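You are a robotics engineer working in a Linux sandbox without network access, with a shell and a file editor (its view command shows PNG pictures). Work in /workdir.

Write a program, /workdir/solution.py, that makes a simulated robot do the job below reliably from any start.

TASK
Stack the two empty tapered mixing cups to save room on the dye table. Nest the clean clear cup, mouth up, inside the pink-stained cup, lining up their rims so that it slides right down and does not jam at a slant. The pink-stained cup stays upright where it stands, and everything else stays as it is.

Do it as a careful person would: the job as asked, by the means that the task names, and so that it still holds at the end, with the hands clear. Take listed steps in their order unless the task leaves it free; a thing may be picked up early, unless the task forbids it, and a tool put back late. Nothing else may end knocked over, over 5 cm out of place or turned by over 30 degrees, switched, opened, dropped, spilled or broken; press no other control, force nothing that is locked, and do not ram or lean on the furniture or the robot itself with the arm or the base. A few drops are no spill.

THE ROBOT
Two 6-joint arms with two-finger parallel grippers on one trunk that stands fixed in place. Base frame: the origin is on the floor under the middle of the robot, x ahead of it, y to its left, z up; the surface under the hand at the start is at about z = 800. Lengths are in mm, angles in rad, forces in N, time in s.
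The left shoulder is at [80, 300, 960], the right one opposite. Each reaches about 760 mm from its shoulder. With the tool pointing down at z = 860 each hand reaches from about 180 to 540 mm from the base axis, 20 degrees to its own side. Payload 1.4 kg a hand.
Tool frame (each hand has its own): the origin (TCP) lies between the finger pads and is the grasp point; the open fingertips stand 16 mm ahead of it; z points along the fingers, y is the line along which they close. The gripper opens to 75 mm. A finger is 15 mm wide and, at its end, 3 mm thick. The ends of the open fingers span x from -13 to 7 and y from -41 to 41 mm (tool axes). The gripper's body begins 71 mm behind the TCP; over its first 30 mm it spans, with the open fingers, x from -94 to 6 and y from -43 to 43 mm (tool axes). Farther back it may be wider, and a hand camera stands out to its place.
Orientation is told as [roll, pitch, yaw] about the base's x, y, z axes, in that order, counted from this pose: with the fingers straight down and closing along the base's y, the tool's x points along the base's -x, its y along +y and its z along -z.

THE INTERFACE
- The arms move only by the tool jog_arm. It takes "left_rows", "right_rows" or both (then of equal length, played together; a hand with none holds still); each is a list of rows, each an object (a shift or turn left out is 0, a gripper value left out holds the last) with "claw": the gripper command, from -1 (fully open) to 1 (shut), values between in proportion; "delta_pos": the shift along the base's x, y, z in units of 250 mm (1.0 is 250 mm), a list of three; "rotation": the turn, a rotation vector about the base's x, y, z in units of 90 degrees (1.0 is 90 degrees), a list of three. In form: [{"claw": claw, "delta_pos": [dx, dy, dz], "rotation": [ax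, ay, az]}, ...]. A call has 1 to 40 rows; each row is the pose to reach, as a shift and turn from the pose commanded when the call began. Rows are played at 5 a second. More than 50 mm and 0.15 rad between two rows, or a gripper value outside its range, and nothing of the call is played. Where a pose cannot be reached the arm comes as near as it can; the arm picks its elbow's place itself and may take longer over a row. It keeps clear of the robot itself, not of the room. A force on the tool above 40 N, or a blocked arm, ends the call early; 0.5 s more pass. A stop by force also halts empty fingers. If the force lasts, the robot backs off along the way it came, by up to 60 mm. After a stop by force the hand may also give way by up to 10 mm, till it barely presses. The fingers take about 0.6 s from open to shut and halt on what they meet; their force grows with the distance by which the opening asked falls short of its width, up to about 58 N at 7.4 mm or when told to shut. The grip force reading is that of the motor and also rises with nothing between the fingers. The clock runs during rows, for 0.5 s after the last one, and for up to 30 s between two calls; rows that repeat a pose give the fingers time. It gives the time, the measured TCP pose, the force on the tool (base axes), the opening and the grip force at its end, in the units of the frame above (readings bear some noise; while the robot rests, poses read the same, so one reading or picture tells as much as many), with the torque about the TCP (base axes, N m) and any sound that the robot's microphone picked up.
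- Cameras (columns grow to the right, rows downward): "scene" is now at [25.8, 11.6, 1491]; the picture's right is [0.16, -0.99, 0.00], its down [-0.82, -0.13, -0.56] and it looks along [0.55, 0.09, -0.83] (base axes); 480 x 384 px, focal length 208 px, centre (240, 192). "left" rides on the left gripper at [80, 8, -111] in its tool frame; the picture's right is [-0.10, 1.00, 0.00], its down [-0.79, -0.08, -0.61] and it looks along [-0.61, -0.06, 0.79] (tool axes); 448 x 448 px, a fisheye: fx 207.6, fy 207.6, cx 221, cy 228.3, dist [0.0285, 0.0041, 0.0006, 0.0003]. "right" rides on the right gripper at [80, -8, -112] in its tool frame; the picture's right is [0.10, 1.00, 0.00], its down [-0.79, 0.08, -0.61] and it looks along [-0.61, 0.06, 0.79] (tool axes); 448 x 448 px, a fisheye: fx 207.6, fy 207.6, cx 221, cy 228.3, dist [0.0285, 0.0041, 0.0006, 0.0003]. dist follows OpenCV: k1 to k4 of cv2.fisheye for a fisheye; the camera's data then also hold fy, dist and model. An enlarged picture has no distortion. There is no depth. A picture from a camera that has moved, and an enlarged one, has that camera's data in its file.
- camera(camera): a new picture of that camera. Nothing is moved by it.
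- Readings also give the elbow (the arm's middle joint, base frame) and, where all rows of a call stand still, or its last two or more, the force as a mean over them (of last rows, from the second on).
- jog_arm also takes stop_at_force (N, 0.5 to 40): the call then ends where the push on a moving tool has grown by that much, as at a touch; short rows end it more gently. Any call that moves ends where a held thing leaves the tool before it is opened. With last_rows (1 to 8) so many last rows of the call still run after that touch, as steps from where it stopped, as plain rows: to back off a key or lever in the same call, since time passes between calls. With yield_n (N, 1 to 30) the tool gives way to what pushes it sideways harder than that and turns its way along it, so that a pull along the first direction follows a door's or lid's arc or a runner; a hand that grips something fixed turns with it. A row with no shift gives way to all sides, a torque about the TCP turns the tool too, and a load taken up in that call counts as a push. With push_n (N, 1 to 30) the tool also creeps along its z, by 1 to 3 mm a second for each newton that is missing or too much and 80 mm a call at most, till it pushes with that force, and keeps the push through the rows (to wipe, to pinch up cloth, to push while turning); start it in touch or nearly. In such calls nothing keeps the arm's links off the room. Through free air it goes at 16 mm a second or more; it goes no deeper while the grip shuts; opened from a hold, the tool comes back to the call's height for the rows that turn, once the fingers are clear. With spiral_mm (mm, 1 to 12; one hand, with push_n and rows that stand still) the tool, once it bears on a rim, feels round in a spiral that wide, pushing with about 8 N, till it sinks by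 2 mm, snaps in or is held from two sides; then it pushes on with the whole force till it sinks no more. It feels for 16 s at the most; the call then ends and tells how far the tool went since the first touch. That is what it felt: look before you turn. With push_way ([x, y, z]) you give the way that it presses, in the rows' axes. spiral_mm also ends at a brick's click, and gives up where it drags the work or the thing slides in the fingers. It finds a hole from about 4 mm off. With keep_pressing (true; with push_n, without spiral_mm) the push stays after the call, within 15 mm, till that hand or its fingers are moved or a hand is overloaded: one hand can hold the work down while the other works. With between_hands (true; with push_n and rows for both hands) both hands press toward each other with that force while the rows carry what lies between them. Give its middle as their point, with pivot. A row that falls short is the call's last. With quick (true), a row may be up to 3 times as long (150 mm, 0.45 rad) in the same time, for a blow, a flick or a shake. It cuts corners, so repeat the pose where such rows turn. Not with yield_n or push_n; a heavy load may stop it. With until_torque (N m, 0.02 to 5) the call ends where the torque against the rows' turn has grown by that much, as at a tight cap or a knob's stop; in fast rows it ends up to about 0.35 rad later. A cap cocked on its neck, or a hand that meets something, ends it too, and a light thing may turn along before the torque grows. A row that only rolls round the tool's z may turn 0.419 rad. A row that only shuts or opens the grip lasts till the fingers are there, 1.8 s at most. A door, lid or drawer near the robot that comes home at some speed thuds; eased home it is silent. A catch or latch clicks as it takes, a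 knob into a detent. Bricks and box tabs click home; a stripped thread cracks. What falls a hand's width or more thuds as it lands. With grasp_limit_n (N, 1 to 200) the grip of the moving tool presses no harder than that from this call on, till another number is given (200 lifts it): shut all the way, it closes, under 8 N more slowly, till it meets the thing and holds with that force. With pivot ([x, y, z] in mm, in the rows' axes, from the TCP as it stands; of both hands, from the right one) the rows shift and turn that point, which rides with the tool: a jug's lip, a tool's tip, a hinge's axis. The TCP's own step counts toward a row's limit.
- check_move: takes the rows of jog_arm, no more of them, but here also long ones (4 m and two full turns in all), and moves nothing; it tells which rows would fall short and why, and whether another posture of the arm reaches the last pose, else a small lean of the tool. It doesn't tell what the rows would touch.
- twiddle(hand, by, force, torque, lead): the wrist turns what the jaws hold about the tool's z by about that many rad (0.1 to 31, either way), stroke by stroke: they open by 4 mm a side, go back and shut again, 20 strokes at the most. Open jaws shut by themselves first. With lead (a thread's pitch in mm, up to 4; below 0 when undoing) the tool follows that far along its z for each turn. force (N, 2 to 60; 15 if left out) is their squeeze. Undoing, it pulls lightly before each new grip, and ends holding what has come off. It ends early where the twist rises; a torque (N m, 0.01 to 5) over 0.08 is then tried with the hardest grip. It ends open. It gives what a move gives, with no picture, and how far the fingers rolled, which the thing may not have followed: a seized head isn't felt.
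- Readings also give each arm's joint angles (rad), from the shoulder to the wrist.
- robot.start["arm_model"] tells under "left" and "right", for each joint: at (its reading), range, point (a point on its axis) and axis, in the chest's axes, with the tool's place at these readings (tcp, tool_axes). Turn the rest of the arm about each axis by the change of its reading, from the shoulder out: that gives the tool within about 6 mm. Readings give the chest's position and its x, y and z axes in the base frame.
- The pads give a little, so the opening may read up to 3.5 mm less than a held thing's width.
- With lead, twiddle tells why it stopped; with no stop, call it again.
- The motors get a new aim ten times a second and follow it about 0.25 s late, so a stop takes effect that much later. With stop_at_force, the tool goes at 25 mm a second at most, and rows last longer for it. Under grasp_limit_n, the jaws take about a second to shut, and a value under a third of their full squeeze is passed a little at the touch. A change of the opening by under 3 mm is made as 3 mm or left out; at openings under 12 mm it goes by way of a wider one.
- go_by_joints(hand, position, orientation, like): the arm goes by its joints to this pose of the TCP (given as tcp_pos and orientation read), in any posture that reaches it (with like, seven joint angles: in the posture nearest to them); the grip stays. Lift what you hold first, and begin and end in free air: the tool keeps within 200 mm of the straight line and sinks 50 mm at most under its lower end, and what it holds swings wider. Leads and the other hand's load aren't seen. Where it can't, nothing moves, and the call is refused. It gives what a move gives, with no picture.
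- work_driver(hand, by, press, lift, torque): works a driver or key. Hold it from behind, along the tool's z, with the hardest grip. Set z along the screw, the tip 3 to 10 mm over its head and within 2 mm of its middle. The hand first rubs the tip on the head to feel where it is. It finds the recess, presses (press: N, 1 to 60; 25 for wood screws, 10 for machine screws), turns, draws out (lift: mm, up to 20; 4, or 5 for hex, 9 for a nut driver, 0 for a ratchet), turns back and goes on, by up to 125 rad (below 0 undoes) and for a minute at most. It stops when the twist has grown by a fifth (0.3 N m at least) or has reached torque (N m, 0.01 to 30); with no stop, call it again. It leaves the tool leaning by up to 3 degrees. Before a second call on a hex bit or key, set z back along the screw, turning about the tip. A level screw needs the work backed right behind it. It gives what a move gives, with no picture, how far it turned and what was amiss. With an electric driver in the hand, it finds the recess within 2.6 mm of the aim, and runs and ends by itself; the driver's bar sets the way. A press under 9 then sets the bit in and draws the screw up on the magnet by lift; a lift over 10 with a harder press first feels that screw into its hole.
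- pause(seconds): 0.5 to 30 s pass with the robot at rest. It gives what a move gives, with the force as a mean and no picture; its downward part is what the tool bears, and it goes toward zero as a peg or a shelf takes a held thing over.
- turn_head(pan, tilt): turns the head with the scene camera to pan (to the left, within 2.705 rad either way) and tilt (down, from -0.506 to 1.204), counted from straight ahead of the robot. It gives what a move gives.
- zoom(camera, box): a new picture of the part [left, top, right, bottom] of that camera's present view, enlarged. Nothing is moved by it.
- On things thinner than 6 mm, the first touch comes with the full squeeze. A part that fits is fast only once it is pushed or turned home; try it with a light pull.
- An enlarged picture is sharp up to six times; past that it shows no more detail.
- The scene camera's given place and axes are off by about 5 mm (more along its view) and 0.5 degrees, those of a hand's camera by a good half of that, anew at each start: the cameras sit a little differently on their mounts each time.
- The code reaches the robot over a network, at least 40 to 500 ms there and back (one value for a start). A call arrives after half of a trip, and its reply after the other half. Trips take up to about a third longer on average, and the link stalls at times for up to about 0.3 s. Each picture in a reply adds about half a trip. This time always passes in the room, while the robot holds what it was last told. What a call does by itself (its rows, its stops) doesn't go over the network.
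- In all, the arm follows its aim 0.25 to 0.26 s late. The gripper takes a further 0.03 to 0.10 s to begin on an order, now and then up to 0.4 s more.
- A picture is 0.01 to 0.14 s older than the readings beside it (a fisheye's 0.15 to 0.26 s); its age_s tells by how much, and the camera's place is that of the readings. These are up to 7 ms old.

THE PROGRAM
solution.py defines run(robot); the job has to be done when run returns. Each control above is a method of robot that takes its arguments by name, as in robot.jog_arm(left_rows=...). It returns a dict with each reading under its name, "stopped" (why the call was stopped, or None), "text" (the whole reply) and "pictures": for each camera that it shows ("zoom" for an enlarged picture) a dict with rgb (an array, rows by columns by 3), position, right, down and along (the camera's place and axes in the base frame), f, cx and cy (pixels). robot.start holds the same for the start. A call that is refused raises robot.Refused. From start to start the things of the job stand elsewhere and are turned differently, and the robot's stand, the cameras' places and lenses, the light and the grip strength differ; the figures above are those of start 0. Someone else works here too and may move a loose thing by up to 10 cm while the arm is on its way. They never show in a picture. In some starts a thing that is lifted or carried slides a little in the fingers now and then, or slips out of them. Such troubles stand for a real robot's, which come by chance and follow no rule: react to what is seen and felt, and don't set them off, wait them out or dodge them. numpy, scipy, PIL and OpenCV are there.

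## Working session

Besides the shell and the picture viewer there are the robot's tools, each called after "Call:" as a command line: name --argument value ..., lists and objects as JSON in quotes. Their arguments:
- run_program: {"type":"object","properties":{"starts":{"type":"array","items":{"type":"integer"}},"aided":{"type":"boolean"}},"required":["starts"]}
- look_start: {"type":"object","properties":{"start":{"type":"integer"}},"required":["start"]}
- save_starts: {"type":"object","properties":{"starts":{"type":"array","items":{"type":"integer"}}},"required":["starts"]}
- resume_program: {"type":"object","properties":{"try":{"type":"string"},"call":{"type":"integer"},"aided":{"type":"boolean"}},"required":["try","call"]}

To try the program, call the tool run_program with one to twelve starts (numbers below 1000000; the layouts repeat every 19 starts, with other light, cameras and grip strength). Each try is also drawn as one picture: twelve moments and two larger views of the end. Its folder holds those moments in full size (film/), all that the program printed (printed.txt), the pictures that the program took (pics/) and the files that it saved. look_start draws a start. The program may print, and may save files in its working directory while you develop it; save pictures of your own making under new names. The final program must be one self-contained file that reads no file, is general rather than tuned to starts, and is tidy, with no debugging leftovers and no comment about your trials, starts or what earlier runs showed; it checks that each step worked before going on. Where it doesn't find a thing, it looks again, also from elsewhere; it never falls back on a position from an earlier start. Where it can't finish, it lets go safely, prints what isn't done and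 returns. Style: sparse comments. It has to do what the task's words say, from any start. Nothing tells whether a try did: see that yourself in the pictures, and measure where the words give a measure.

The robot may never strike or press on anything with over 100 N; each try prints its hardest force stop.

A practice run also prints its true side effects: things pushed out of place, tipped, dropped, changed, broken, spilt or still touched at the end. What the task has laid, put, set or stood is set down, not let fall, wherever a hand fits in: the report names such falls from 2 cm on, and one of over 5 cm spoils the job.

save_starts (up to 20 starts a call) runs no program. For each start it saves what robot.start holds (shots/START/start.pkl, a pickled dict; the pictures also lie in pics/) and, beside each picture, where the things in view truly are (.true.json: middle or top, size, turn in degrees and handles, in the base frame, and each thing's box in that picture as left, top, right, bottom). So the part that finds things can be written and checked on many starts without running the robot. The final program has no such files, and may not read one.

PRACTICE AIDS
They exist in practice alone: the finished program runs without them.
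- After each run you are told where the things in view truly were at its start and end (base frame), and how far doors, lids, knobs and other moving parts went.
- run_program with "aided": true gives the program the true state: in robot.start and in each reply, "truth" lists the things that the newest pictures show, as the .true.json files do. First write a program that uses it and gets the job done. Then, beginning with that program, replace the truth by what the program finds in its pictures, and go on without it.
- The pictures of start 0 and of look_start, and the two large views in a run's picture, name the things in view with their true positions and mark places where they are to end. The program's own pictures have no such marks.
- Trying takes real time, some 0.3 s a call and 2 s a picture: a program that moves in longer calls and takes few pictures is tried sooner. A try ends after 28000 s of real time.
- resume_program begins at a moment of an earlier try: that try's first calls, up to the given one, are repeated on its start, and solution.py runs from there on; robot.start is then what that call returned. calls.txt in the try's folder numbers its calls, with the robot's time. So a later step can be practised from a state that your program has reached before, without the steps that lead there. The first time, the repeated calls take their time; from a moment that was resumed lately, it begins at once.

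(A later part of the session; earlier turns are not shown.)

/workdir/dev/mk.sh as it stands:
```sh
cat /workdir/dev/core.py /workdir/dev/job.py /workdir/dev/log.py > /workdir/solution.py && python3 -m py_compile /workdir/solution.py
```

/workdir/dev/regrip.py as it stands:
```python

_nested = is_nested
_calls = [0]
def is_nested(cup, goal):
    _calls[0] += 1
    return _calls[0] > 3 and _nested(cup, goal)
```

Call:
run_program --starts '[1,9]' --aided true

```text
start 1: the program ran to its end; ended at 125 s after 67 calls; force stops 0; side effects: none; picture: runs/022_start1/film.png
truly, at the start (base frame, mm): clear mixing cup middle [535.0, -111.0, 840.0], turned -117.0 degrees; stained mixing cup middle [617.0, 25.0, 841.0], turned -145.0 degrees; white cotton square middle [464.0, 282.0, 801.0], its own corners [[330.0, 403.0, 802.0], [338.0, 166.0, 801.0], [581.0, 169.0, 801.0], [574.0, 406.0, 802.0]], 100% lying open; jar lid middle [401.0, -250.0, 888.0], turned -90.0 degrees; lemon yellow dye jar middle [401.0, -250.0, 846.0], turned -90.0 degrees; jar lid middle [449.0, -317.0, 888.0], turned -90.0 degrees; turquoise dye jar middle [449.0, -317.0, 846.0], turned -90.0 degrees; jar lid middle [427.0, -168.0, 888.0], turned -90.0 degrees; fuchsia dye jar middle [427.0, -168.0, 846.0], turned -90.0 degrees; round dye tub middle [446.0, -451.0, 846.0], turned -80.0 degrees; pink cloth bundle middle [446.0, -452.0, 834.0]; fuchsia dye bottle middle [556.0, -286.0, 885.0], turned -90.0 degrees; yellow dye bottle middle [552.0, -217.0, 885.0], turned -90.0 degrees; nozzle cap middle [556.0, -286.0, 982.0], turned -90.0 degrees; nozzle cap middle [552.0, -217.0, 982.0], turned -90.0 degrees; turquoise dye bottle middle [610.0, -245.0, 885.0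], turned -90.0 degrees
truly, at the end (base frame, mm): clear mixing cup middle [536.0, -115.0, 840.0], turned -119.0 degrees; stained mixing cup middle [617.0, 25.0, 841.0], turned -145.0 degrees; jar lid middle [401.0, -250.0, 888.0], turned -90.0 degrees; lemon yellow dye jar middle [401.0, -250.0, 846.0], turned -90.0 degrees; jar lid middle [449.0, -317.0, 888.0], turned -90.0 degrees; turquoise dye jar middle [449.0, -317.0, 846.0], turned -90.0 degrees; white cotton square middle [464.0, 282.0, 801.0], its own corners [[330.0, 403.0, 802.0], [338.0, 166.0, 801.0], [581.0, 169.0, 801.0], [574.0, 406.0, 802.0]], 100% lying open; jar lid middle [427.0, -168.0, 888.0], turned -90.0 degrees; fuchsia dye jar middle [427.0, -168.0, 846.0], turned -90.0 degrees; round dye tub middle [446.0, -451.0, 846.0], turned -80.0 degrees; pink cloth bundle middle [446.0, -452.0, 834.0]; fuchsia dye bottle middle [556.0, -286.0, 885.0], turned -90.0 degrees; yellow dye bottle middle [552.0, -217.0, 885.0], turned -90.0 degrees; nozzle cap middle [556.0, -286.0, 982.0], turned -90.0 degrees; nozzle cap middle [552.0, -217.0, 982.0], turned -90.0 degrees; turquoise dye bottle middle [610.0, -245.0, 885.0], turned -90.0 degrees
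Not done: the clear cup is not nested in the pink-stained cup (emulated).

start 9: the program ran to its end; ended at 116 s after 65 calls; force stops 0; side effects: none; picture: runs/022_start9/film.png
truly, at the start (base frame, mm): clear mixing cup middle [470.0, 1.0, 840.0], turned 71.0 degrees; stained mixing cup middle [593.0, 48.0, 841.0], turned -81.0 degrees; white cotton square middle [464.0, 332.0, 801.0], its own corners [[330.0, 453.0, 802.0], [338.0, 216.0, 801.0], [581.0, 219.0, 801.0], [574.0, 456.0, 802.0]], 100% lying open; jar lid middle [401.0, -200.0, 888.0], turned -90.0 degrees; lemon yellow dye jar middle [401.0, -200.0, 846.0], turned -90.0 degrees; jar lid middle [449.0, -267.0, 888.0], turned -90.0 degrees; turquoise dye jar middle [449.0, -267.0, 846.0], turned -90.0 degrees; round dye tub middle [446.0, -401.0, 846.0], turned -80.0 degrees; pink cloth bundle middle [446.0, -402.0, 834.0]; jar lid middle [427.0, -118.0, 888.0], turned -90.0 degrees; fuchsia dye jar middle [427.0, -118.0, 846.0], turned -90.0 degrees; fuchsia dye bottle middle [556.0, -236.0, 885.0], turned -90.0 degrees; nozzle cap middle [556.0, -236.0, 982.0], turned -90.0 degrees; yellow dye bottle middle [552.0, -167.0, 885.0], turned -90.0 degrees; nozzle cap middle [552.0, -167.0, 982.0], turned -90.0 degrees; red nozzle tip middle [552.0, -167.0, 1003.0], turned -90.0 degrees
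truly, at the end (base frame, mm): clear mixing cup middle [471.0, 1.0, 840.0], turned 70.0 degrees; stained mixing cup middle [593.0, 48.0, 841.0], turned -81.0 degrees; jar lid middle [401.0, -200.0, 888.0], turned -90.0 degrees; lemon yellow dye jar middle [401.0, -200.0, 846.0], turned -90.0 degrees; jar lid middle [449.0, -267.0, 888.0], turned -90.0 degrees; turquoise dye jar middle [449.0, -267.0, 846.0], turned -90.0 degrees; round dye tub middle [446.0, -401.0, 846.0], turned -80.0 degrees; pink cloth bundle middle [446.0, -402.0, 834.0]; white cotton square middle [464.0, 332.0, 801.0], its own corners [[330.0, 453.0, 802.0], [338.0, 216.0, 801.0], [581.0, 219.0, 801.0], [574.0, 456.0, 802.0]], 100% lying open; jar lid middle [427.0, -118.0, 888.0], turned -90.0 degrees; fuchsia dye jar middle [427.0, -118.0, 846.0], turned -90.0 degrees; fuchsia dye bottle middle [556.0, -236.0, 885.0], turned -90.0 degrees; nozzle cap middle [556.0, -236.0, 982.0], turned -90.0 degrees; yellow dye bottle middle [552.0, -167.0, 885.0], turned -90.0 degrees; nozzle cap middle [552.0, -167.0, 982.0], turned -90.0 degrees; red nozzle tip middle [552.0, -167.0, 1003.0], turned -90.0 degrees
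Not done: the clear cup is not nested in the pink-stained cup (emulated).
```

```bash
cd /workdir; sh dev/mk.sh; cat dev/regrip.py >> solution.py; python3 -m py_compile solution.py
```

```text
(no output)
```

Call:
run_program --starts '[1,9,5]' --aided true

```text
start 1: the program ran to its end; ended at 91 s after 44 calls; force stops 0; side effects: none; picture: runs/023_start1/film.png
truly, at the start (base frame, mm): clear mixing cup middle [535.0, -111.0, 840.0], turned -117.0 degrees; stained mixing cup middle [617.0, 25.0, 841.0], turned -145.0 degrees; white cotton square middle [464.0, 282.0, 801.0], its own corners [[330.0, 403.0, 802.0], [338.0, 166.0, 801.0], [581.0, 169.0, 801.0], [574.0, 406.0, 802.0]], 100% lying open; jar lid middle [401.0, -250.0, 888.0], turned -90.0 degrees; lemon yellow dye jar middle [401.0, -250.0, 846.0], turned -90.0 degrees; jar lid middle [449.0, -317.0, 888.0], turned -90.0 degrees; turquoise dye jar middle [449.0, -317.0, 846.0], turned -90.0 degrees; jar lid middle [427.0, -168.0, 888.0], turned -90.0 degrees; fuchsia dye jar middle [427.0, -168.0, 846.0], turned -90.0 degrees; round dye tub middle [446.0, -451.0, 846.0], turned -80.0 degrees; pink cloth bundle middle [446.0, -452.0, 834.0]; fuchsia dye bottle middle [556.0, -286.0, 885.0], turned -90.0 degrees; yellow dye bottle middle [552.0, -217.0, 885.0], turned -90.0 degrees; nozzle cap middle [556.0, -286.0, 982.0], turned -90.0 degrees; nozzle cap middle [552.0, -217.0, 982.0], turned -90.0 degrees; turquoise dye bottle middle [610.0, -245.0, 885.0], turned -90.0 degrees
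truly, at the end (base frame, mm): clear mixing cup middle [617.0, 25.0, 848.0], turned -103.0 degrees; stained mixing cup middle [617.0, 25.0, 841.0], turned -145.0 degrees; jar lid middle [401.0, -250.0, 888.0], turned -90.0 degrees; lemon yellow dye jar middle [401.0, -250.0, 846.0], turned -90.0 degrees; jar lid middle [449.0, -317.0, 888.0], turned -90.0 degrees; turquoise dye jar middle [449.0, -317.0, 846.0], turned -90.0 degrees; white cotton square middle [464.0, 282.0, 801.0], its own corners [[330.0, 403.0, 802.0], [338.0, 166.0, 801.0], [581.0, 169.0, 801.0], [574.0, 406.0, 802.0]], 100% lying open; jar lid middle [427.0, -168.0, 888.0], turned -90.0 degrees; fuchsia dye jar middle [427.0, -168.0, 846.0], turned -90.0 degrees; round dye tub middle [446.0, -451.0, 846.0], turned -80.0 degrees; pink cloth bundle middle [446.0, -452.0, 834.0]; fuchsia dye bottle middle [556.0, -286.0, 885.0], turned -90.0 degrees; yellow dye bottle middle [552.0, -217.0, 885.0], turned -90.0 degrees; nozzle cap middle [556.0, -286.0, 982.0], turned -90.0 degrees; nozzle cap middle [552.0, -217.0, 982.0], turned -90.0 degrees; turquoise dye bottle middle [610.0, -245.0, 885.0], turned -90.0 degrees
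The clear cup is nested in the pink-stained cup.

start 9: the program ran to its end; ended at 90 s after 44 calls; force stops 0; side effects: none; picture: runs/023_start9/film.png
truly, at the start (base frame, mm): clear mixing cup middle [470.0, 1.0, 840.0], turned 71.0 degrees; stained mixing cup middle [593.0, 48.0, 841.0], turned -81.0 degrees; white cotton square middle [464.0, 332.0, 801.0], its own corners [[330.0, 453.0, 802.0], [338.0, 216.0, 801.0], [581.0, 219.0, 801.0], [574.0, 456.0, 802.0]], 100% lying open; jar lid middle [401.0, -200.0, 888.0], turned -90.0 degrees; lemon yellow dye jar middle [401.0, -200.0, 846.0], turned -90.0 degrees; jar lid middle [449.0, -267.0, 888.0], turned -90.0 degrees; turquoise dye jar middle [449.0, -267.0, 846.0], turned -90.0 degrees; round dye tub middle [446.0, -401.0, 846.0], turned -80.0 degrees; pink cloth bundle middle [446.0, -402.0, 834.0]; jar lid middle [427.0, -118.0, 888.0], turned -90.0 degrees; fuchsia dye jar middle [427.0, -118.0, 846.0], turned -90.0 degrees; fuchsia dye bottle middle [556.0, -236.0, 885.0], turned -90.0 degrees; nozzle cap middle [556.0, -236.0, 982.0], turned -90.0 degrees; yellow dye bottle middle [552.0, -167.0, 885.0], turned -90.0 degrees; nozzle cap middle [552.0, -167.0, 982.0], turned -90.0 degrees; red nozzle tip middle [552.0, -167.0, 1003.0], turned -90.0 degrees
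truly, at the end (base frame, mm): clear mixing cup middle [593.0, 48.0, 849.0], turned 84.0 degrees; stained mixing cup middle [593.0, 48.0, 841.0], turned -81.0 degrees; jar lid middle [401.0, -200.0, 888.0], turned -90.0 degrees; lemon yellow dye jar middle [401.0, -200.0, 846.0], turned -90.0 degrees; jar lid middle [449.0, -267.0, 888.0], turned -90.0 degrees; turquoise dye jar middle [449.0, -267.0, 846.0], turned -90.0 degrees; round dye tub middle [446.0, -401.0, 846.0], turned -80.0 degrees; pink cloth bundle middle [446.0, -402.0, 834.0]; white cotton square middle [464.0, 332.0, 801.0], its own corners [[330.0, 453.0, 802.0], [338.0, 216.0, 801.0], [581.0, 219.0, 801.0], [574.0, 456.0, 802.0]], 100% lying open; jar lid middle [427.0, -118.0, 888.0], turned -90.0 degrees; fuchsia dye jar middle [427.0, -118.0, 846.0], turned -90.0 degrees; fuchsia dye bottle middle [556.0, -236.0, 885.0], turned -90.0 degrees; nozzle cap middle [556.0, -236.0, 982.0], turned -90.0 degrees; yellow dye bottle middle [552.0, -167.0, 885.0], turned -90.0 degrees; nozzle cap middle [552.0, -167.0, 982.0], turned -90.0 degrees; red nozzle tip middle [552.0, -167.0, 1003.0], turned -90.0 degrees
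The clear cup is nested in the pink-stained cup.

start 5: the program ran to its end; ended at 104 s after 47 calls; force stops 0; side effects: none; picture: runs/023_start5/film.png
truly, at the start (base frame, mm): clear mixing cup middle [526.0, -10.0, 840.0], turned -26.0 degrees; stained mixing cup middle [648.0, 51.0, 841.0], turned 53.0 degrees; jar lid middle [499.0, -267.0, 888.0], turned -90.0 degrees; turquoise dye jar middle [499.0, -267.0, 846.0], turned -90.0 degrees; jar lid middle [451.0, -200.0, 888.0], turned -90.0 degrees; lemon yellow dye jar middle [451.0, -200.0, 846.0], turned -90.0 degrees; round dye tub middle [496.0, -401.0, 846.0], turned -80.0 degrees; white cotton square middle [514.0, 332.0, 801.0], its own corners [[380.0, 453.0, 802.0], [388.0, 216.0, 801.0], [631.0, 219.0, 801.0], [624.0, 456.0, 802.0]], 100% lying open; pink cloth bundle middle [496.0, -402.0, 834.0]; jar lid middle [477.0, -118.0, 888.0], turned -90.0 degrees; fuchsia dye jar middle [477.0, -118.0, 846.0], turned -90.0 degrees; fuchsia dye bottle middle [606.0, -236.0, 885.0], turned -90.0 degrees; nozzle cap middle [606.0, -236.0, 982.0], turned -90.0 degrees; yellow dye bottle middle [602.0, -167.0, 885.0], turned -90.0 degrees; nozzle cap middle [602.0, -167.0, 982.0], turned -90.0 degrees; red nozzle tip middle [602.0, -167.0, 1003.0], turned -90.0 degrees
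truly, at the end (base frame, mm): clear mixing cup middle [648.0, 52.0, 849.0], turned -16.0 degrees; stained mixing cup middle [648.0, 51.0, 841.0], turned 53.0 degrees; jar lid middle [499.0, -267.0, 888.0], turned -90.0 degrees; turquoise dye jar middle [499.0, -267.0, 846.0], turned -90.0 degrees; jar lid middle [451.0, -200.0, 888.0], turned -90.0 degrees; lemon yellow dye jar middle [451.0, -200.0, 846.0], turned -90.0 degrees; round dye tub middle [496.0, -401.0, 846.0], turned -80.0 degrees; pink cloth bundle middle [496.0, -402.0, 834.0]; white cotton square middle [514.0, 332.0, 801.0], its own corners [[380.0, 453.0, 802.0], [388.0, 216.0, 801.0], [631.0, 219.0, 801.0], [624.0, 456.0, 802.0]], 100% lying open; jar lid middle [477.0, -118.0, 888.0], turned -90.0 degrees; fuchsia dye jar middle [477.0, -118.0, 846.0], turned -90.0 degrees; fuchsia dye bottle middle [606.0, -236.0, 885.0], turned -90.0 degrees; nozzle cap middle [606.0, -236.0, 982.0], turned -90.0 degrees; yellow dye bottle middle [602.0, -167.0, 885.0], turned -90.0 degrees; nozzle cap middle [602.0, -167.0, 982.0], turned -90.0 degrees; red nozzle tip middle [602.0, -167.0, 1003.0], turned -90.0 degrees
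The clear cup is nested in the pink-stained cup.
```

```bash
cd /workdir; for s in 1 9 5; do echo == $s; tail -n 22 runs/023_start$s/log.txt | cut -c1-210; done
```

```text
== 1
9 sight clear mouth [ 534.2 -118.3  892. ] off [ 6.  -2.3  7. ] lean [-3.8  0.4] tool [25.4  0.1 78.4] 0.66 [c [535, -111, 840] t0] [s [617, 25, 841] t0]
11 sight clear mouth [ 531.2 -119.6  889.4] off [ 0.6 -1.3 -0. ] lean [-0.3 -0.7] tool [-25.2  -0.4  41. ] 0.63 [c [535, -111, 840] t0] [s [617, 25, 841] t0]
13 sight clear mouth [ 531.2 -119.2  889.5] off [-0.1  0.3  0.2] lean [0.4 0.1] tool [-14.3  -0.5  24.6] 0.61 [c [535, -111, 840] t0] [s [617, 25, 841] t0]
15 sight clear mouth [ 531.7 -118.   889.8] off [0.6 1.2 0.2] lean [0.4 0. ] tool [-2.9  0.5  3.9] 0.57 [c [535, -111, 840] t0] [s [617, 25, 841] t0]
18 held [ 529.  -113.2  911.3] tool [-2.7 -0.   3.6] lean [ 0.2 -0.2] [ -0.4 -25.1] 0.66 70.00 [c [533, -111, 861] t0] [s [617, 25, 841] t0]
21 held [612.2  18.1 999.3] tool [-3.2 -0.   3.8] lean [-0.2  0.3] [ -0.4 -24.8] 0.61 70.00 [c [617, 16, 952] t2] [s [617, 25, 841] t0]
22 sight stained mouth [616.1  26.1 891.8] off [ 0.5  7.  10.6] lean [ 0.2 -1.4] tool [97.3  9.9 45.6] 0.64 [c [617, 16, 952] t2] [s [617, 25, 841] t0]
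24 held [612.5  24.7 982. ] tool [-2.7 -0.   3.5] lean [-0.1  0.4] [ -0.4 -25.1] 0.64 70.00 [c [616, 23, 935] t0] [s [617, 25, 841] t0]
25 sight stained mouth [616.8  24.1 891.4] off [-0.2  0.6 -0.2] lean [0.1 0. ] tool [79.7  2.3 42.9] 0.66 [c [616, 24, 935] t0] [s [617, 25, 841] t0]
25 gap 92 [-0.9 -0.9 91.4] [-0.9 -1.  95.2] [c [616, 24, 935] t0] [s [617, 25, 841] t0]
27 held [612.5  26.5 937.6] tool [-2.8 -0.   3.5] lean [-0.1  0. ] [ -0.4 -25.2] 0.65 70.00 [c [617, 26, 890] t1] [s [617, 25, 841] t0]
28 sight stained mouth [616.9  23.7 891.2] off [-0.4 -0.1 -0.2] lean [-0.   0.4] tool [39.3 -0.7 25. ] 0.73 [c [617, 26, 890] t1] [s [617, 25, 841] t0]
28 gap 48 [-0.4  1.3 47.2] [-0.7  1.9 51. ] [c [617, 26, 890] t1] [s [617, 25, 841] t0]
30 held [611.3  23.8 911.6] tool [-2.7  0.   3.5] lean [ 0.4 -0.1] [ -0.3 -25.1] 0.71 70.00 [c [616, 26, 864] t1] [s [617, 25, 841] t0]
31 sight stained mouth [615.4  21.  891.4] off [-1.7 -2.7  0.2] lean [-0.4  0.5] tool [15.8 -0.6 13.3] 0.75 [c [616, 26, 864] t1] [s [617, 25, 841] t0]
31 gap 6.43 [-0.2  0.9 20.9] [-1.4  1.9 24.7] [c [616, 26, 864] t1] [s [617, 25, 841] t0]
35 sight stained mouth [615.7  18.6 892.9] off [ 0.3 -2.4  1.5] lean [-0.2  0.2] tool [37.4 -3.  62.1] 0.76 [c [617, 25, 848] t1] [s [617, 25, 841] t0]
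36 inside (array([-1.3,  1. ,  5. ]), array([-1.4,  1. ]), 0.84) [c [617, 25, 848] t1] [s [617, 25, 841] t0]
38 sight stained mouth [616.4  19.  891.4] off [ 0.5  0.6 -1.7] lean [-0.4  0.6] tool [65.8 -0.7 54.4] 0.74 [c [617, 25, 848] t1] [s [617, 25, 841] t0]
39 inside (array([-1.6,  1.4,  5.4]), array([-0.9,  1.3]), 0.76) [c [617, 25, 848] t1] [s [617, 25, 841] t0]
41 sight stained mouth [616.   17.3 893.2] off [-0.5 -1.7  1.8] lean [-0.2  0.4] tool [38.4 -1.8 85.6] 0.77 [c [617, 25, 848] t1] [s [617, 25, 841] t0]
42 inside (array([-1.5,  1.2,  5.1]), array([-1.5,  1.1]), 0.79) [c [617, 25, 848] t1] [s [617, 25, 841] t0]
== 9
9 sight clear mouth [472.   -1.  879.3] off [ -2.7 -10.5   6.3] lean [0.3 1. ] tool [25.  -9.4 76.8] 0.66 [c [470, 1, 840] t0] [s [593, 48, 841] t0]
11 sight clear mouth [473.   -2.1 878.7] off [ 1.1 -1.9  0.1] lean [ 0.5 -0.7] tool [-23.4  -0.8  43.2] 0.64 [c [470, 1, 840] t0] [s [593, 48, 841] t0]
13 sight clear mouth [472.6  -1.9 879.3] off [-0.4  0.2  0.4] lean [ 0.2 -0.1] tool [-13.    1.   26.3] 0.59 [c [470, 1, 840] t0] [s [593, 48, 841] t0]
15 sight clear mouth [473.7  -0.6 879.3] off [ 1.1  1.3 -0. ] lean [ 0.2 -0. ] tool [-3.   1.4  6.1] 0.59 [c [470, 1, 840] t0] [s [593, 48, 841] t0]
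18 held [468.4   1.6 906.6] tool [-2.9 -0.4  6.1] lean [ 0.  -0.2] [ -0.4 -25.1] 0.58 69.00 [c [470, 0, 866] t0] [s [593, 48, 841] t0]
21 held [594.4  60.6 986.5] tool [-2.8 -0.7  5.8] lean [-0.1  0.1] [ -0.7 -25.2] 0.54 69.00 [c [596, 58, 948] t1] [s [593, 48, 841] t0]
22 sight stained mouth [596.5  48.3 881.8] off [-3.7 -8.1  9.2] lean [ 0.3 -0.3] tool [91.4 -9.1 52.2] 0.65 [c [596, 58, 948] t1] [s [593, 48, 841] t0]
24 held [590.5  51.7 972.1] tool [-2.7 -0.5  5.7] lean [ 0.1 -0. ] [ -0.6 -25.3] 0.55 69.00 [c [593, 52, 933] t0] [s [593, 48, 841] t0]
25 sight stained mouth [595.1  45.2 882. ] off [-1.6 -2.8  0.2] lean [ 0.2 -0.3] tool [77.5 -3.  46.1] 0.69 [c [593, 52, 933] t0] [s [593, 48, 841] t0]
25 gap 92 [ 0.7  3.6 89.8] [ 0.8  3.3 93.6] [c [593, 52, 933] t0] [s [593, 48, 841] t0]
27 held [589.2  47.9 930.2] tool [-2.8 -0.6  6. ] lean [ 0.2 -0.1] [ -0.6 -25.2] 0.52 69.00 [c [592, 48, 891] t1] [s [593, 48, 841] t0]
28 sight stained mouth [595.1  44.7 881.8] off [-0.1 -0.4 -0.2] lean [-0.1 -0.1] tool [40.3  0.2 27.5] 0.70 [c [592, 48, 891] t1] [s [593, 48, 841] t0]
28 gap 48 [-0.2 -0.2 48.2] [-0.5 -0.2 52. ] [c [592, 48, 891] t1] [s [593, 48, 841] t0]
30 held [588.4  48.8 903.5] tool [-2.9 -0.3  6.1] lean [ 0.2 -0. ] [ -0.4 -25. ] 0.61 69.00 [c [591, 49, 865] t0] [s [593, 48, 841] t0]
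31 sight stained mouth [595.1  45.2 882.2] off [0.  0.5 0.3] lean [-0.5 -0. ] tool [15.7 -0.1 16.2] 0.64 [c [591, 49, 865] t0] [s [593, 48, 841] t0]
31 gap 7.59 [-0.8  0.5 21.1] [-1.   0.3 24.9] [c [591, 49, 865] t0] [s [593, 48, 841] t0]
35 sight stained mouth [595.6  45.4 882.8] off [0.5 0.3 0.7] lean [ 0.4 -0.4] tool [41.5  1.8 64.5] 0.74 [c [593, 48, 849] t1] [s [593, 48, 841] t0]
36 inside (array([0.6, 0.5, 5. ]), array([0.1, 0.3]), 0.74) [c [593, 48, 849] t1] [s [593, 48, 841] t0]
38 sight stained mouth [596.8  47.5 881.6] off [ 1.1  2.2 -1.4] lean [ 0.1 -0.1] tool [64.8  0.5 53.9] 0.70 [c [593, 48, 849] t1] [s [593, 48, 841] t0]
39 inside (array([1.2, 0.1, 5. ]), array([0.5, 0.6]), 0.74) [c [593, 48, 849] t1] [s [593, 48, 841] t0]
41 sight stained mouth [596.9  47.3 882.3] off [ 0.1 -0.2  0.7] lean [ 0.3 -0.2] tool [45.  -0.5 86.9] 0.75 [c [593, 48, 849] t1] [s [593, 48, 841] t0]
42 inside (array([-1.4,  1.6,  5.7]), array([0.3, 0.2]), 0.7) [c [593, 48, 849] t1] [s [593, 48, 841] t0]
== 5
15 sight clear mouth [527.9 -12.7 884.9] off [1.2 2.3 0.4] lean [ 0.9 -0.2] tool [-4.6  1.3  5.1] 0.60 [c [526, -10, 840] t0] [s [648, 51, 841] t0]
18 held [522.6  -9.1 907.8] tool [-4.6  0.3  5.4] lean [ 1.  -0.3] [  0.  -25.4] 0.63 70.70 [c [526, -10, 864] t0] [s [648, 51, 841] t0]
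21 held [632.3  53.1 988.6] tool [-4.6  0.4  5.1] lean [ 0.2 -0. ] [  0.1 -25.5] 0.57 70.70 [c [637, 50, 946] t1] [s [648, 51, 841] t0]
22 sight stained mouth [648.2  52.9 887. ] off [ 7.3 -0.   9.2] lean [ 1.4 -1. ] tool [84.4  6.  58.4] 0.75 [c [637, 50, 946] t1] [s [648, 51, 841] t0]
24 held [641.1  52.3 976.1] tool [-4.5  0.6  4.9] lean [0.2 0.3] [  0.3 -25.6] 0.60 70.70 [c [645, 49, 934] t1] [s [648, 51, 841] t0]
25 sight stained mouth [649.1  52.1 887.4] off [0.1 0.4 0.2] lean [ 0.9 -0.3] tool [76.1  2.9 46.4] 0.74 [c [645, 49, 934] t1] [s [648, 51, 841] t0]
25 gap 92 [-2.  -1.3 90.6] [-1.2 -2.  94.4] [c [645, 49, 934] t1] [s [648, 51, 841] t0]
27 held [643.3  55.  933.1] tool [-4.5  0.5  5. ] lean [-0.1 -0.2] [  0.2 -25.5] 0.60 70.70 [c [648, 53, 891] t1] [s [648, 51, 841] t0]
28 sight stained mouth [649.3  51.3 887.4] off [-0.1 -0.6 -0.1] lean [ 0.6 -0.2] tool [37.7 -1.6 26.5] 0.75 [c [648, 53, 890] t1] [s [648, 51, 841] t0]
28 gap 48 [ 0.2  1.9 47.4] [ 1.3  2.1 51.2] [c [648, 53, 890] t1] [s [648, 51, 841] t0]
30 held [642.   52.4 931.8] tool [-4.5  0.3  5. ] lean [ 0.3 -0.1] [  0.1 -25.6] 0.60 70.70 [c [646, 52, 889] t0] [s [648, 51, 841] t0]
31 sight stained mouth [648.8  49.  887.6] off [-0.5 -2.2  0.2] lean [0.6 0.1] tool [36.1 -0.5 26.7] 0.75 [c [646, 52, 889] t0] [s [648, 51, 841] t0]
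31 gap 48 [-0.6  1.1 46. ] [-0.1  1.3 49.8] [c [646, 52, 889] t0] [s [648, 51, 841] t0]
33 held [642.   51.5 909.4] tool [-4.5  0.5  4.9] lean [0.  0.3] [  0.2 -25.7] 0.66 70.70 [c [647, 52, 867] t1] [s [648, 51, 841] t0]
34 sight stained mouth [648.3  48.4 887.4] off [-0.5 -0.6 -0.2] lean [0.6 0. ] tool [16.4 -0.4 16. ] 0.65 [c [647, 52, 867] t1] [s [648, 51, 841] t0]
34 gap 8.41 [-0.1  1.  23.6] [ 0.8  0.7 27.4] [c [647, 52, 867] t1] [s [648, 51, 841] t0]
38 sight stained mouth [647.7  47.9 887.7] off [-0.6 -0.6  0.3] lean [0.4 0.1] tool [39.  -0.9 63. ] 0.72 [c [648, 52, 849] t0] [s [648, 51, 841] t0]
39 inside (array([-0. ,  0.4,  6.5]), array([0.8, 0.1]), 0.78) [c [648, 52, 849] t0] [s [648, 51, 841] t0]
41 sight stained mouth [647.6  48.6 886.9] off [-0.   0.7 -0.8] lean [1. 0.] tool [64.3  1.1 53.2] 0.76 [c [648, 52, 849] t0] [s [648, 51, 841] t0]
42 inside (array([-0.7,  0.3,  6.4]), array([0.7, 0.2]), 0.84) [c [648, 52, 849] t0] [s [648, 51, 841] t0]
44 sight stained mouth [648.8  50.2 887.3] off [1.  1.6 0.4] lean [ 1.1 -0.3] tool [41.5  0.1 87.6] 0.76 [c [648, 52, 849] t0] [s [648, 51, 841] t0]
45 inside (array([0.4, 0.3, 5.9]), array([0.2, 0.2]), 0.82) [c [648, 52, 849] t0] [s [648, 51, 841] t0]
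```

```bash
cd /workdir; sed -i 's/> 3 and/> 4 and/' dev/regrip.py; sh dev/mk.sh; cat dev/regrip.py >> solution.py; python3 -m py_compile solution.py
```

```text
(no output)
```

Call:
run_program --starts '[1,9,5]' --aided true

```text
start 1: the program ran to its end; ended at 186 s after 102 calls; force stops 0; side effects: none; picture: runs/024_start1/film.png
truly, at the start (base frame, mm): clear mixing cup middle [535.0, -111.0, 840.0], turned -117.0 degrees; stained mixing cup middle [617.0, 25.0, 841.0], turned -145.0 degrees; white cotton square middle [464.0, 282.0, 801.0], its own corners [[330.0, 403.0, 802.0], [338.0, 166.0, 801.0], [581.0, 169.0, 801.0], [574.0, 406.0, 802.0]], 100% lying open; jar lid middle [401.0, -250.0, 888.0], turned -90.0 degrees; lemon yellow dye jar middle [401.0, -250.0, 846.0], turned -90.0 degrees; jar lid middle [449.0, -317.0, 888.0], turned -90.0 degrees; turquoise dye jar middle [449.0, -317.0, 846.0], turned -90.0 degrees; jar lid middle [427.0, -168.0, 888.0], turned -90.0 degrees; fuchsia dye jar middle [427.0, -168.0, 846.0], turned -90.0 degrees; round dye tub middle [446.0, -451.0, 846.0], turned -80.0 degrees; pink cloth bundle middle [446.0, -452.0, 834.0]; fuchsia dye bottle middle [556.0, -286.0, 885.0], turned -90.0 degrees; yellow dye bottle middle [552.0, -217.0, 885.0], turned -90.0 degrees; nozzle cap middle [556.0, -286.0, 982.0], turned -90.0 degrees; nozzle cap middle [552.0, -217.0, 982.0], turned -90.0 degrees; turquoise dye bottle middle [610.0, -245.0, 885.0], turned -90.0 degrees
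truly, at the end (base frame, mm): clear mixing cup middle [617.0, 26.0, 850.0], turned -102.0 degrees; stained mixing cup middle [617.0, 26.0, 841.0], turned -144.0 degrees; jar lid middle [401.0, -250.0, 888.0], turned -90.0 degrees; lemon yellow dye jar middle [401.0, -250.0, 846.0], turned -90.0 degrees; jar lid middle [449.0, -317.0, 888.0], turned -90.0 degrees; turquoise dye jar middle [449.0, -317.0, 846.0], turned -90.0 degrees; white cotton square middle [464.0, 282.0, 801.0], its own corners [[330.0, 403.0, 802.0], [338.0, 166.0, 801.0], [581.0, 169.0, 801.0], [574.0, 406.0, 802.0]], 100% lying open; jar lid middle [427.0, -168.0, 888.0], turned -90.0 degrees; fuchsia dye jar middle [427.0, -168.0, 846.0], turned -90.0 degrees; round dye tub middle [446.0, -451.0, 846.0], turned -80.0 degrees; pink cloth bundle middle [446.0, -452.0, 834.0]; fuchsia dye bottle middle [556.0, -286.0, 885.0], turned -90.0 degrees; yellow dye bottle middle [552.0, -217.0, 885.0], turned -90.0 degrees; nozzle cap middle [556.0, -286.0, 982.0], turned -90.0 degrees; nozzle cap middle [552.0, -217.0, 982.0], turned -90.0 degrees; turquoise dye bottle middle [610.0, -245.0, 885.0], turned -90.0 degrees
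The clear cup is nested in the pink-stained cup.

start 9: the program ran to its end; ended at 148 s after 75 calls; force stops 0; side effects: none; picture: runs/024_start9/film.png
truly, at the start (base frame, mm): clear mixing cup middle [470.0, 1.0, 840.0], turned 71.0 degrees; stained mixing cup middle [593.0, 48.0, 841.0], turned -81.0 degrees; white cotton square middle [464.0, 332.0, 801.0], its own corners [[330.0, 453.0, 802.0], [338.0, 216.0, 801.0], [581.0, 219.0, 801.0], [574.0, 456.0, 802.0]], 100% lying open; jar lid middle [401.0, -200.0, 888.0], turned -90.0 degrees; lemon yellow dye jar middle [401.0, -200.0, 846.0], turned -90.0 degrees; jar lid middle [449.0, -267.0, 888.0], turned -90.0 degrees; turquoise dye jar middle [449.0, -267.0, 846.0], turned -90.0 degrees; round dye tub middle [446.0, -401.0, 846.0], turned -80.0 degrees; pink cloth bundle middle [446.0, -402.0, 834.0]; jar lid middle [427.0, -118.0, 888.0], turned -90.0 degrees; fuchsia dye jar middle [427.0, -118.0, 846.0], turned -90.0 degrees; fuchsia dye bottle middle [556.0, -236.0, 885.0], turned -90.0 degrees; nozzle cap middle [556.0, -236.0, 982.0], turned -90.0 degrees; yellow dye bottle middle [552.0, -167.0, 885.0], turned -90.0 degrees; nozzle cap middle [552.0, -167.0, 982.0], turned -90.0 degrees; red nozzle tip middle [552.0, -167.0, 1003.0], turned -90.0 degrees
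truly, at the end (base frame, mm): clear mixing cup middle [604.0, 44.0, 848.0], turned 80.0 degrees; stained mixing cup middle [604.0, 44.0, 841.0], turned -86.0 degrees; jar lid middle [401.0, -200.0, 888.0], turned -90.0 degrees; lemon yellow dye jar middle [401.0, -200.0, 846.0], turned -90.0 degrees; jar lid middle [449.0, -267.0, 888.0], turned -90.0 degrees; turquoise dye jar middle [449.0, -267.0, 846.0], turned -90.0 degrees; round dye tub middle [446.0, -401.0, 846.0], turned -80.0 degrees; pink cloth bundle middle [446.0, -402.0, 834.0]; white cotton square middle [464.0, 332.0, 801.0], its own corners [[330.0, 453.0, 802.0], [338.0, 216.0, 801.0], [581.0, 219.0, 801.0], [574.0, 456.0, 802.0]], 100% lying open; jar lid middle [427.0, -118.0, 888.0], turned -90.0 degrees; fuchsia dye jar middle [427.0, -118.0, 846.0], turned -90.0 degrees; fuchsia dye bottle middle [556.0, -236.0, 885.0], turned -90.0 degrees; nozzle cap middle [556.0, -236.0, 982.0], turned -90.0 degrees; yellow dye bottle middle [552.0, -167.0, 885.0], turned -90.0 degrees; nozzle cap middle [552.0, -167.0, 982.0], turned -90.0 degrees; red nozzle tip middle [552.0, -167.0, 1003.0], turned -90.0 degrees
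The clear cup is nested in the pink-stained cup.

start 5: the program ran to its end; ended at 182 s after 83 calls; force stops 0; side effects: none; picture: runs/024_start5/film.png
truly, at the start (base frame, mm): clear mixing cup middle [526.0, -10.0, 840.0], turned -26.0 degrees; stained mixing cup middle [648.0, 51.0, 841.0], turned 53.0 degrees; jar lid middle [499.0, -267.0, 888.0], turned -90.0 degrees; turquoise dye jar middle [499.0, -267.0, 846.0], turned -90.0 degrees; jar lid middle [451.0, -200.0, 888.0], turned -90.0 degrees; lemon yellow dye jar middle [451.0, -200.0, 846.0], turned -90.0 degrees; round dye tub middle [496.0, -401.0, 846.0], turned -80.0 degrees; white cotton square middle [514.0, 332.0, 801.0], its own corners [[380.0, 453.0, 802.0], [388.0, 216.0, 801.0], [631.0, 219.0, 801.0], [624.0, 456.0, 802.0]], 100% lying open; pink cloth bundle middle [496.0, -402.0, 834.0]; jar lid middle [477.0, -118.0, 888.0], turned -90.0 degrees; fuchsia dye jar middle [477.0, -118.0, 846.0], turned -90.0 degrees; fuchsia dye bottle middle [606.0, -236.0, 885.0], turned -90.0 degrees; nozzle cap middle [606.0, -236.0, 982.0], turned -90.0 degrees; yellow dye bottle middle [602.0, -167.0, 885.0], turned -90.0 degrees; nozzle cap middle [602.0, -167.0, 982.0], turned -90.0 degrees; red nozzle tip middle [602.0, -167.0, 1003.0], turned -90.0 degrees
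truly, at the end (base frame, mm): clear mixing cup middle [646.0, 49.0, 849.0], turned 23.0 degrees; stained mixing cup middle [646.0, 49.0, 841.0], turned 62.0 degrees; jar lid middle [499.0, -267.0, 888.0], turned -90.0 degrees; turquoise dye jar middle [499.0, -267.0, 846.0], turned -90.0 degrees; jar lid middle [451.0, -200.0, 888.0], turned -90.0 degrees; lemon yellow dye jar middle [451.0, -200.0, 846.0], turned -90.0 degrees; round dye tub middle [496.0, -401.0, 846.0], turned -80.0 degrees; pink cloth bundle middle [496.0, -402.0, 834.0]; white cotton square middle [514.0, 332.0, 801.0], its own corners [[380.0, 453.0, 802.0], [388.0, 216.0, 801.0], [631.0, 219.0, 801.0], [624.0, 456.0, 802.0]], 100% lying open; jar lid middle [477.0, -118.0, 888.0], turned -90.0 degrees; fuchsia dye jar middle [477.0, -118.0, 846.0], turned -90.0 degrees; fuchsia dye bottle middle [606.0, -236.0, 885.0], turned -90.0 degrees; nozzle cap middle [606.0, -236.0, 982.0], turned -90.0 degrees; yellow dye bottle middle [602.0, -167.0, 885.0], turned -90.0 degrees; nozzle cap middle [602.0, -167.0, 982.0], turned -90.0 degrees; red nozzle tip middle [602.0, -167.0, 1003.0], turned -90.0 degrees
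The clear cup is nested in the pink-stained cup.
```

```bash
cd /workdir; for s in 1 9 5; do echo == $s; awk '$1>=42' runs/024_start$s/log.txt | cut -c1-200; done
```

```text
== 1
42 inside (array([-1.9,  1.6,  5.8]), array([-1.3,  1.2]), 0.83) [c [617, 25, 849] t1] [s [617, 25, 841] t0]
42 pitch 64.00 [ 0.9 -0.5 -0. ] [c [617, 25, 849] t1] [s [617, 25, 841] t0]
45 sight clear mouth [603.7  29.3 899.6] off [-10.3  10.8   0.8] lean [-3.2  3.3] tool [55.2  4.5 64.3] 0.56 [c [617, 25, 849] t1] [s [617, 25, 841] t0]
47 sight clear mouth [611.2  23.7 895.7] off [ 9.6 -7.9 -2.7] lean [ 0.1 -0.3] tool [-13.9  -2.6  57. ] 0.60 [c [617, 25, 849] t1] [s [617, 25, 841] t0]
49 sight clear mouth [610.8  22.2 896.9] off [-0.6 -1.4 -0.2] lean [-1.1  0.8] tool [-4.  -1.7 29.3] 0.55 [c [617, 25, 849] t1] [s [617, 25, 841] t0]
51 sight clear mouth [613.4  22.4 891.3] off [ 2.7  0.3 -5.6] lean [-0.1 -0.2] tool [10.8  1.9 13.7] 0.51 [c [617, 26, 849] t1] [s [617, 25, 841] t0]
53 sight clear mouth [614.3  24.5 891. ] off [ 0.9  2.1 -0.3] lean [-0.2 -0.4] tool [12.6  0.6  8.5] 0.52 [c [617, 25, 849] t1] [s [617, 25, 841] t0]
55 sight clear mouth [614.8  25.5 891.3] off [0.5 1.  0.3] lean [-0.  -0.2] tool [12.6  2.1  7.7] 0.53 [c [617, 26, 850] t1] [s [617, 25, 842] t0]
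57 sight clear mouth [615.1  26.3 891.5] off [0.4 0.8 0.2] lean [-1.   1.3] tool [12.6  2.1  9.2] 0.54 [c [617, 26, 850] t1] [s [618, 26, 842] t1]
57 SETBACK attempt the fingers did not come to the rim [c [617, 26, 850] t1] [s [618, 26, 842] t1]
65 cand [616.8  19.1 796.4] 0.58 stained 0.67 clear 0.64 [c [617, 26, 850] t1] [s [617, 26, 841] t0]
66 cand [ 424.7 -173.5  795.9] 0.49 stained 0.37 clear 0.44 [c [617, 26, 850] t1] [s [617, 26, 841] t0]
71 cand [616.6  20.4 795. ] 0.43 stained 0.68 clear 0.61 [c [617, 26, 850] t1] [s [617, 26, 841] t0]
72 cand [ 389.9 -251.6  807.8] 0.48 stained 0.31 clear 0.44 [c [617, 26, 850] t1] [s [617, 26, 841] t0]
73 cand [ 418.  -171.5  803.3] 0.46 stained 0.37 clear 0.45 [c [617, 26, 850] t1] [s [617, 26, 841] t0]
77 cand [614.6  19.  798.8] 0.65 stained 0.68 clear 0.62 [c [617, 26, 850] t1] [s [617, 26, 841] t0]
81 cand [616.9  19.3 802.1] 0.68 stained 0.69 clear 0.62 [c [617, 26, 850] t1] [s [617, 26, 841] t0]
85 cand [616.7  18.5 799.8] 0.66 stained 0.67 clear 0.62 [c [617, 26, 850] t1] [s [617, 26, 841] t0]
87 cand [ 414.3 -192.7  813.6] 0.49 stained 0.43 clear 0.48 [c [617, 26, 850] t1] [s [617, 26, 841] t0]
88 cand [ 411.6 -156.2  822.2] 0.45 stained 0.46 clear 0.51 [c [617, 26, 850] t1] [s [617, 26, 841] t0]
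90 cand [619.1  12.9 797.8] 0.62 stained 0.69 clear 0.51 [c [617, 26, 850] t1] [s [617, 26, 841] t0]
91 cand [661.4 -43.3 780.7] 0.49 stained 0.46 clear 0.44 [c [617, 26, 850] t1] [s [617, 26, 841] t0]
93 cand [594.1  48.5 820.3] 0.52 stained 0.68 clear 0.58 [c [617, 26, 850] t1] [s [617, 26, 841] t0]
95 cand [631.8  -6.1 793.8] 0.59 stained 0.53 clear 0.47 [c [617, 26, 850] t1] [s [617, 26, 841] t0]
96 cand [663.  -51.2 773.6] 0.56 stained 0.44 clear 0.45 [c [617, 26, 850] t1] [s [617, 26, 841] t0]
99 sight stained mouth [615.   19.1 891.6] off [ 8.5 -6.3  7.2] lean [ 0.4 -0.2] tool [23.5 -1.4 69.2] 0.75 [c [617, 26, 850] t1] [s [617, 26, 841] t0]
100 inside (array([-1.8,  1.1,  6.5]), array([-1.4,  0. ]), 0.76) [c [617, 26, 850] t1] [s [617, 26, 841] t0]
== 9
42 inside (array([-1.4,  0.7,  5. ]), array([-0.2,  0.1]), 0.79) [c [593, 48, 848] t0] [s [593, 48, 841] t0]
42 pitch 64.00 [ 0.9 -0.4 -0. ] [c [593, 48, 848] t0] [s [593, 48, 841] t0]
45 sight clear mouth [594.6  49.9 888. ] off [-1.1  3.4  0.2] lean [0.4 0.1] tool [46.9  2.7 77. ] 0.59 [c [593, 48, 848] t0] [s [593, 48, 841] t0]
47 sight clear mouth [596.6  45.9 886.5] off [ 1.4 -4.  -1.8] lean [-2.2  0.4] tool [-10.8  -2.7  50.6] 0.53 [c [593, 48, 848] t0] [s [593, 48, 841] t0]
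49 sight clear mouth [590.3  48.2 883.7] off [-6.   2.3 -1.7] lean [ 1.  -0.2] tool [ 2.  -0.4 25.9] 0.50 [c [594, 48, 848] t0] [s [594, 48, 841] t0]
51 sight clear mouth [589.1  47.6 886.6] off [-1.3 -0.6  2.8] lean [ 0.7 -0.4] tool [ 7.2 -0.3  8.5] 0.52 [c [600, 44, 849] t0] [s [600, 45, 841] t0]
54 held [585.3  49.7 918.5] tool [16.1  0.8 -2.2] lean [-3.1  1.4] [ -0.2 -27.6] 0.44 68.60 [c [604, 43, 870] t0] [s [604, 43, 841] t0]
57 held [604.7  42.4 999.7] tool [ 9.4 -4.4  7.3] lean [ 2.3 -1.7] [ -0.8 -25.4] 0.35 68.60 [c [619, 34, 950] t3] [s [604, 43, 841] t0]
58 held [604.7  42.4 999.8] tool [-1.8 -0.3 25.3] lean [ 3.6 -1.7] [ -0.3 -24.3] 0.57 68.60 [c [619, 34, 950] t3] [s [604, 43, 841] t0]
59 sight stained mouth [606.8  42.9 882.2] off [ 9.8 -2.8 -0.6] lean [-0.3  0. ] tool [102.    1.9  58.6] 0.62 [c [619, 34, 950] t3] [s [604, 43, 841] t0]
61 held [584.1  53.  983.3] tool [-1.5 -0.5 24.7] lean [-0.4 -0.1] [ -0.4 -24.9] 0.56 68.60 [c [601, 44, 934] t0] [s [604, 43, 841] t0]
62 sight stained mouth [606.9  42.8 882.7] off [ 0.4 -0.2  0.4] lean [ 0.4 -0.1] tool [80.1  0.7 65.8] 0.70 [c [601, 44, 934] t0] [s [604, 43, 841] t0]
62 gap 92 [-2.5  0.1 91.4] [-1.8  0.1 95.2] [c [601, 44, 934] t0] [s [604, 43, 841] t0]
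64 held [585.9  52.7 940.4] tool [-1.6 -0.4 24.9] lean [0.3 0.1] [ -0.4 -24.7] 0.55 68.60 [c [603, 44, 892] t1] [s [604, 43, 841] t0]
65 sight stained mouth [607.1  42.6 881.7] off [-0.1 -0.1 -1. ] lean [0.1 0.1] tool [42.4  0.5 46.6] 0.71 [c [603, 44, 892] t1] [s [604, 43, 841] t0]
65 gap 48 [-0.6 -0.2 49.1] [-1.  -0.3 52.9] [c [603, 44, 892] t1] [s [604, 43, 841] t0]
67 held [585.5  52.7 902.7] tool [-1.6 -0.  24.8] lean [0.2 0.2] [ -0.  -24.8] 0.61 68.60 [c [603, 45, 855] t0] [s [604, 44, 841] t0]
68 sight stained mouth [606.   42.6 882.1] off [-1.2 -0.   0.3] lean [-0.1  0.1] tool [ 8.6 -0.4 29.6] 0.64 [c [603, 45, 855] t0] [s [604, 44, 841] t0]
68 gap 7.20 [ 0.3  0.3 11.3] [-0.1  0.  15.1] [c [603, 45, 855] t0] [s [604, 44, 841] t0]
72 sight stained mouth [606.4  40.7 882.6] off [ 0.4 -1.9  0.5] lean [ 0.4 -0.4] tool [41.5 -0.3 64.9] 0.72 [c [604, 44, 848] t0] [s [604, 44, 841] t0]
73 inside (array([-0.6,  0.5,  4.2]), array([-0.7,  0.4]), 0.79) [c [604, 44, 848] t0] [s [604, 44, 841] t0]
== 5
42 inside (array([-0.2,  0.7,  5.5]), array([0. , 0.5]), 0.83) [c [647, 52, 849] t0] [s [647, 52, 841] t0]
42 pitch 64.00 [ 0.5 -0.8 -0. ] [c [647, 52, 849] t0] [s [647, 52, 841] t0]
45 sight clear mouth [651.8  50.1 892.5] off [ 4.4  2.2 -0.9] lean [0.2 0.2] tool [48.7  4.6 80.8] 0.59 [c [647, 52, 849] t0] [s [647, 52, 841] t0]
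47 sight clear mouth [646.2  55.9 887.3] off [-5.7  6.2 -5.4] lean [-2.6  3. ] tool [-4.8 -0.2 40. ] 0.51 [c [647, 52, 849] t0] [s [647, 52, 841] t0]
49 sight clear mouth [649.2  47.1 891.6] off [ 3.4 -9.3  5.9] lean [0. 0.] tool [-14.3  -2.6  37.5] 0.54 [c [647, 52, 849] t0] [s [647, 52, 841] t0]
50 sight clear mouth [646.8  49.4 891.3] off [-2.3  2.3  5.6] lean [-0.4  0.3] tool [-12.8  -3.1  34.7] 0.54 [c [647, 52, 849] t0] [s [647, 52, 841] t0]
52 sight clear mouth [647.5  49.4 891.4] off [ 0.7 -0.   0.1] lean [-0.2  0.1] tool [-6.3 -0.1 30.2] 0.53 [c [648, 52, 849] t0] [s [648, 52, 841] t0]
54 sight clear mouth [648.3  50.1 892. ] off [0.8 0.7 0.5] lean [-0.1  0.5] tool [ 6.   0.2 10.9] 0.49 [c [648, 52, 849] t0] [s [648, 52, 841] t0]
57 held [644.8  54.6 924.6] tool [ 3.3 -0.2 16.6] lean [0.7 0.2] [  0.4 -24.8] 0.53 68.30 [c [650, 48, 870] t1] [s [648, 49, 841] t0]
60 held [ 634.1   53.7 1001.3] tool [ 3.1  0.7 17. ] lean [0.5 0.5] [  1.1 -24.6] 0.57 68.30 [c [647, 50, 946] t2] [s [648, 49, 841] t0]
61 sight stained mouth [645.4  48.5 887.9] off [-2.2  1.4 -0. ] lean [ 2.1 -1.1] tool [97.  -1.1 60.5] 0.73 [c [647, 50, 946] t2] [s [648, 49, 841] t0]
63 held [635.4  51.9 990.5] tool [ 2.9  0.3 17.2] lean [-0.1 -0.1] [  0.8 -24.6] 0.57 68.30 [c [648, 50, 936] t1] [s [648, 49, 841] t0]
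64 sight stained mouth [647.4  46.5 887.6] off [-0.  -0.4 -0.6] lean [ 1.1 -0.4] tool [87.5 -1.9 55.8] 0.75 [c [648, 50, 936] t1] [s [648, 49, 841] t0]
64 gap 92 [ 1.   0.5 93. ] [ 2.4  0.4 96.8] [c [648, 50, 936] t1] [s [648, 49, 841] t0]
66 held [633.4  52.2 946.3] tool [ 3.4  0.9 16.5] lean [-0.2  0.4] [  1.3 -25. ] 0.55 68.30 [c [646, 51, 892] t1] [s [648, 49, 841] t0]
67 sight stained mouth [648.   45.7 887.3] off [ 0.2 -0.4 -0.3] lean [ 1. -0.] tool [46.1 -1.2 39.9] 0.78 [c [646, 51, 892] t1] [s [648, 49, 841] t0]
67 gap 48 [-2.2  2.3 48.7] [-0.8  1.8 52.5] [c [646, 51, 892] t1] [s [648, 49, 841] t0]
69 held [634.8  51.1 944.3] tool [ 2.1  0.1 18.3] lean [ 0.1 -0.9] [  0.6 -24.8] 0.56 68.30 [c [647, 50, 890] t1] [s [648, 49, 841] t0]
70 sight stained mouth [648.5  45.5 887.4] off [ 0.2 -0.1  0.1] lean [0.8 0.1] tool [44.7 -1.1 38.1] 0.76 [c [647, 50, 890] t1] [s [648, 49, 841] t0]
70 gap 48 [ 0.8 -0.4 47. ] [ 1.7  1.  50.8] [c [647, 50, 890] t1] [s [648, 49, 841] t0]
72 held [634.5  51.7 911.2] tool [ 3.4  0.8 16.5] lean [0.2 0.4] [  1.2 -24.8] 0.58 68.30 [c [646, 48, 857] t0] [s [647, 49, 842] t0]
73 sight stained mouth [647.6  47.9 887.6] off [-1.   2.3  0.1] lean [0.3 0.1] tool [15.3  1.2 22.4] 0.64 [c [646, 48, 857] t0] [s [647, 49, 842] t0]
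73 gap 9.79 [-0.4 -0.5 13.4] [ 0.2 -0.9 17.1] [c [646, 48, 857] t0] [s [647, 49, 842] t0]
75 held [633.9  51.7 907. ] tool [ 3.3 -0.2 16.8] lean [ 0.  -0.6] [  0.5 -24.7] 0.62 68.30 [c [645, 48, 853] t0] [s [646, 49, 841] t0]
76 sight stained mouth [646.7  48.  887.2] off [-0.9  0.1 -0.4] lean [ 0.6 -0. ] tool [12.   1.3 20.5] 0.68 [c [645, 48, 853] t0] [s [646, 49, 841] t0]
76 gap 5.78 [-0.1 -1.8  9.5] [ 0.7 -0.7 13.3] [c [645, 48, 853] t0] [s [646, 49, 841] t0]
80 sight stained mouth [647.2  48.3 888.1] off [0.5 0.3 0.9] lean [ 0.9 -0.3] tool [38.6  1.  62.9] 0.71 [c [646, 49, 849] t1] [s [646, 49, 841] t0]
81 inside (array([-0.1, -0.4,  5.4]), array([ 0.1, -0.4]), 0.82) [c [646, 49, 849] t1] [s [646, 49, 841] t0]
```

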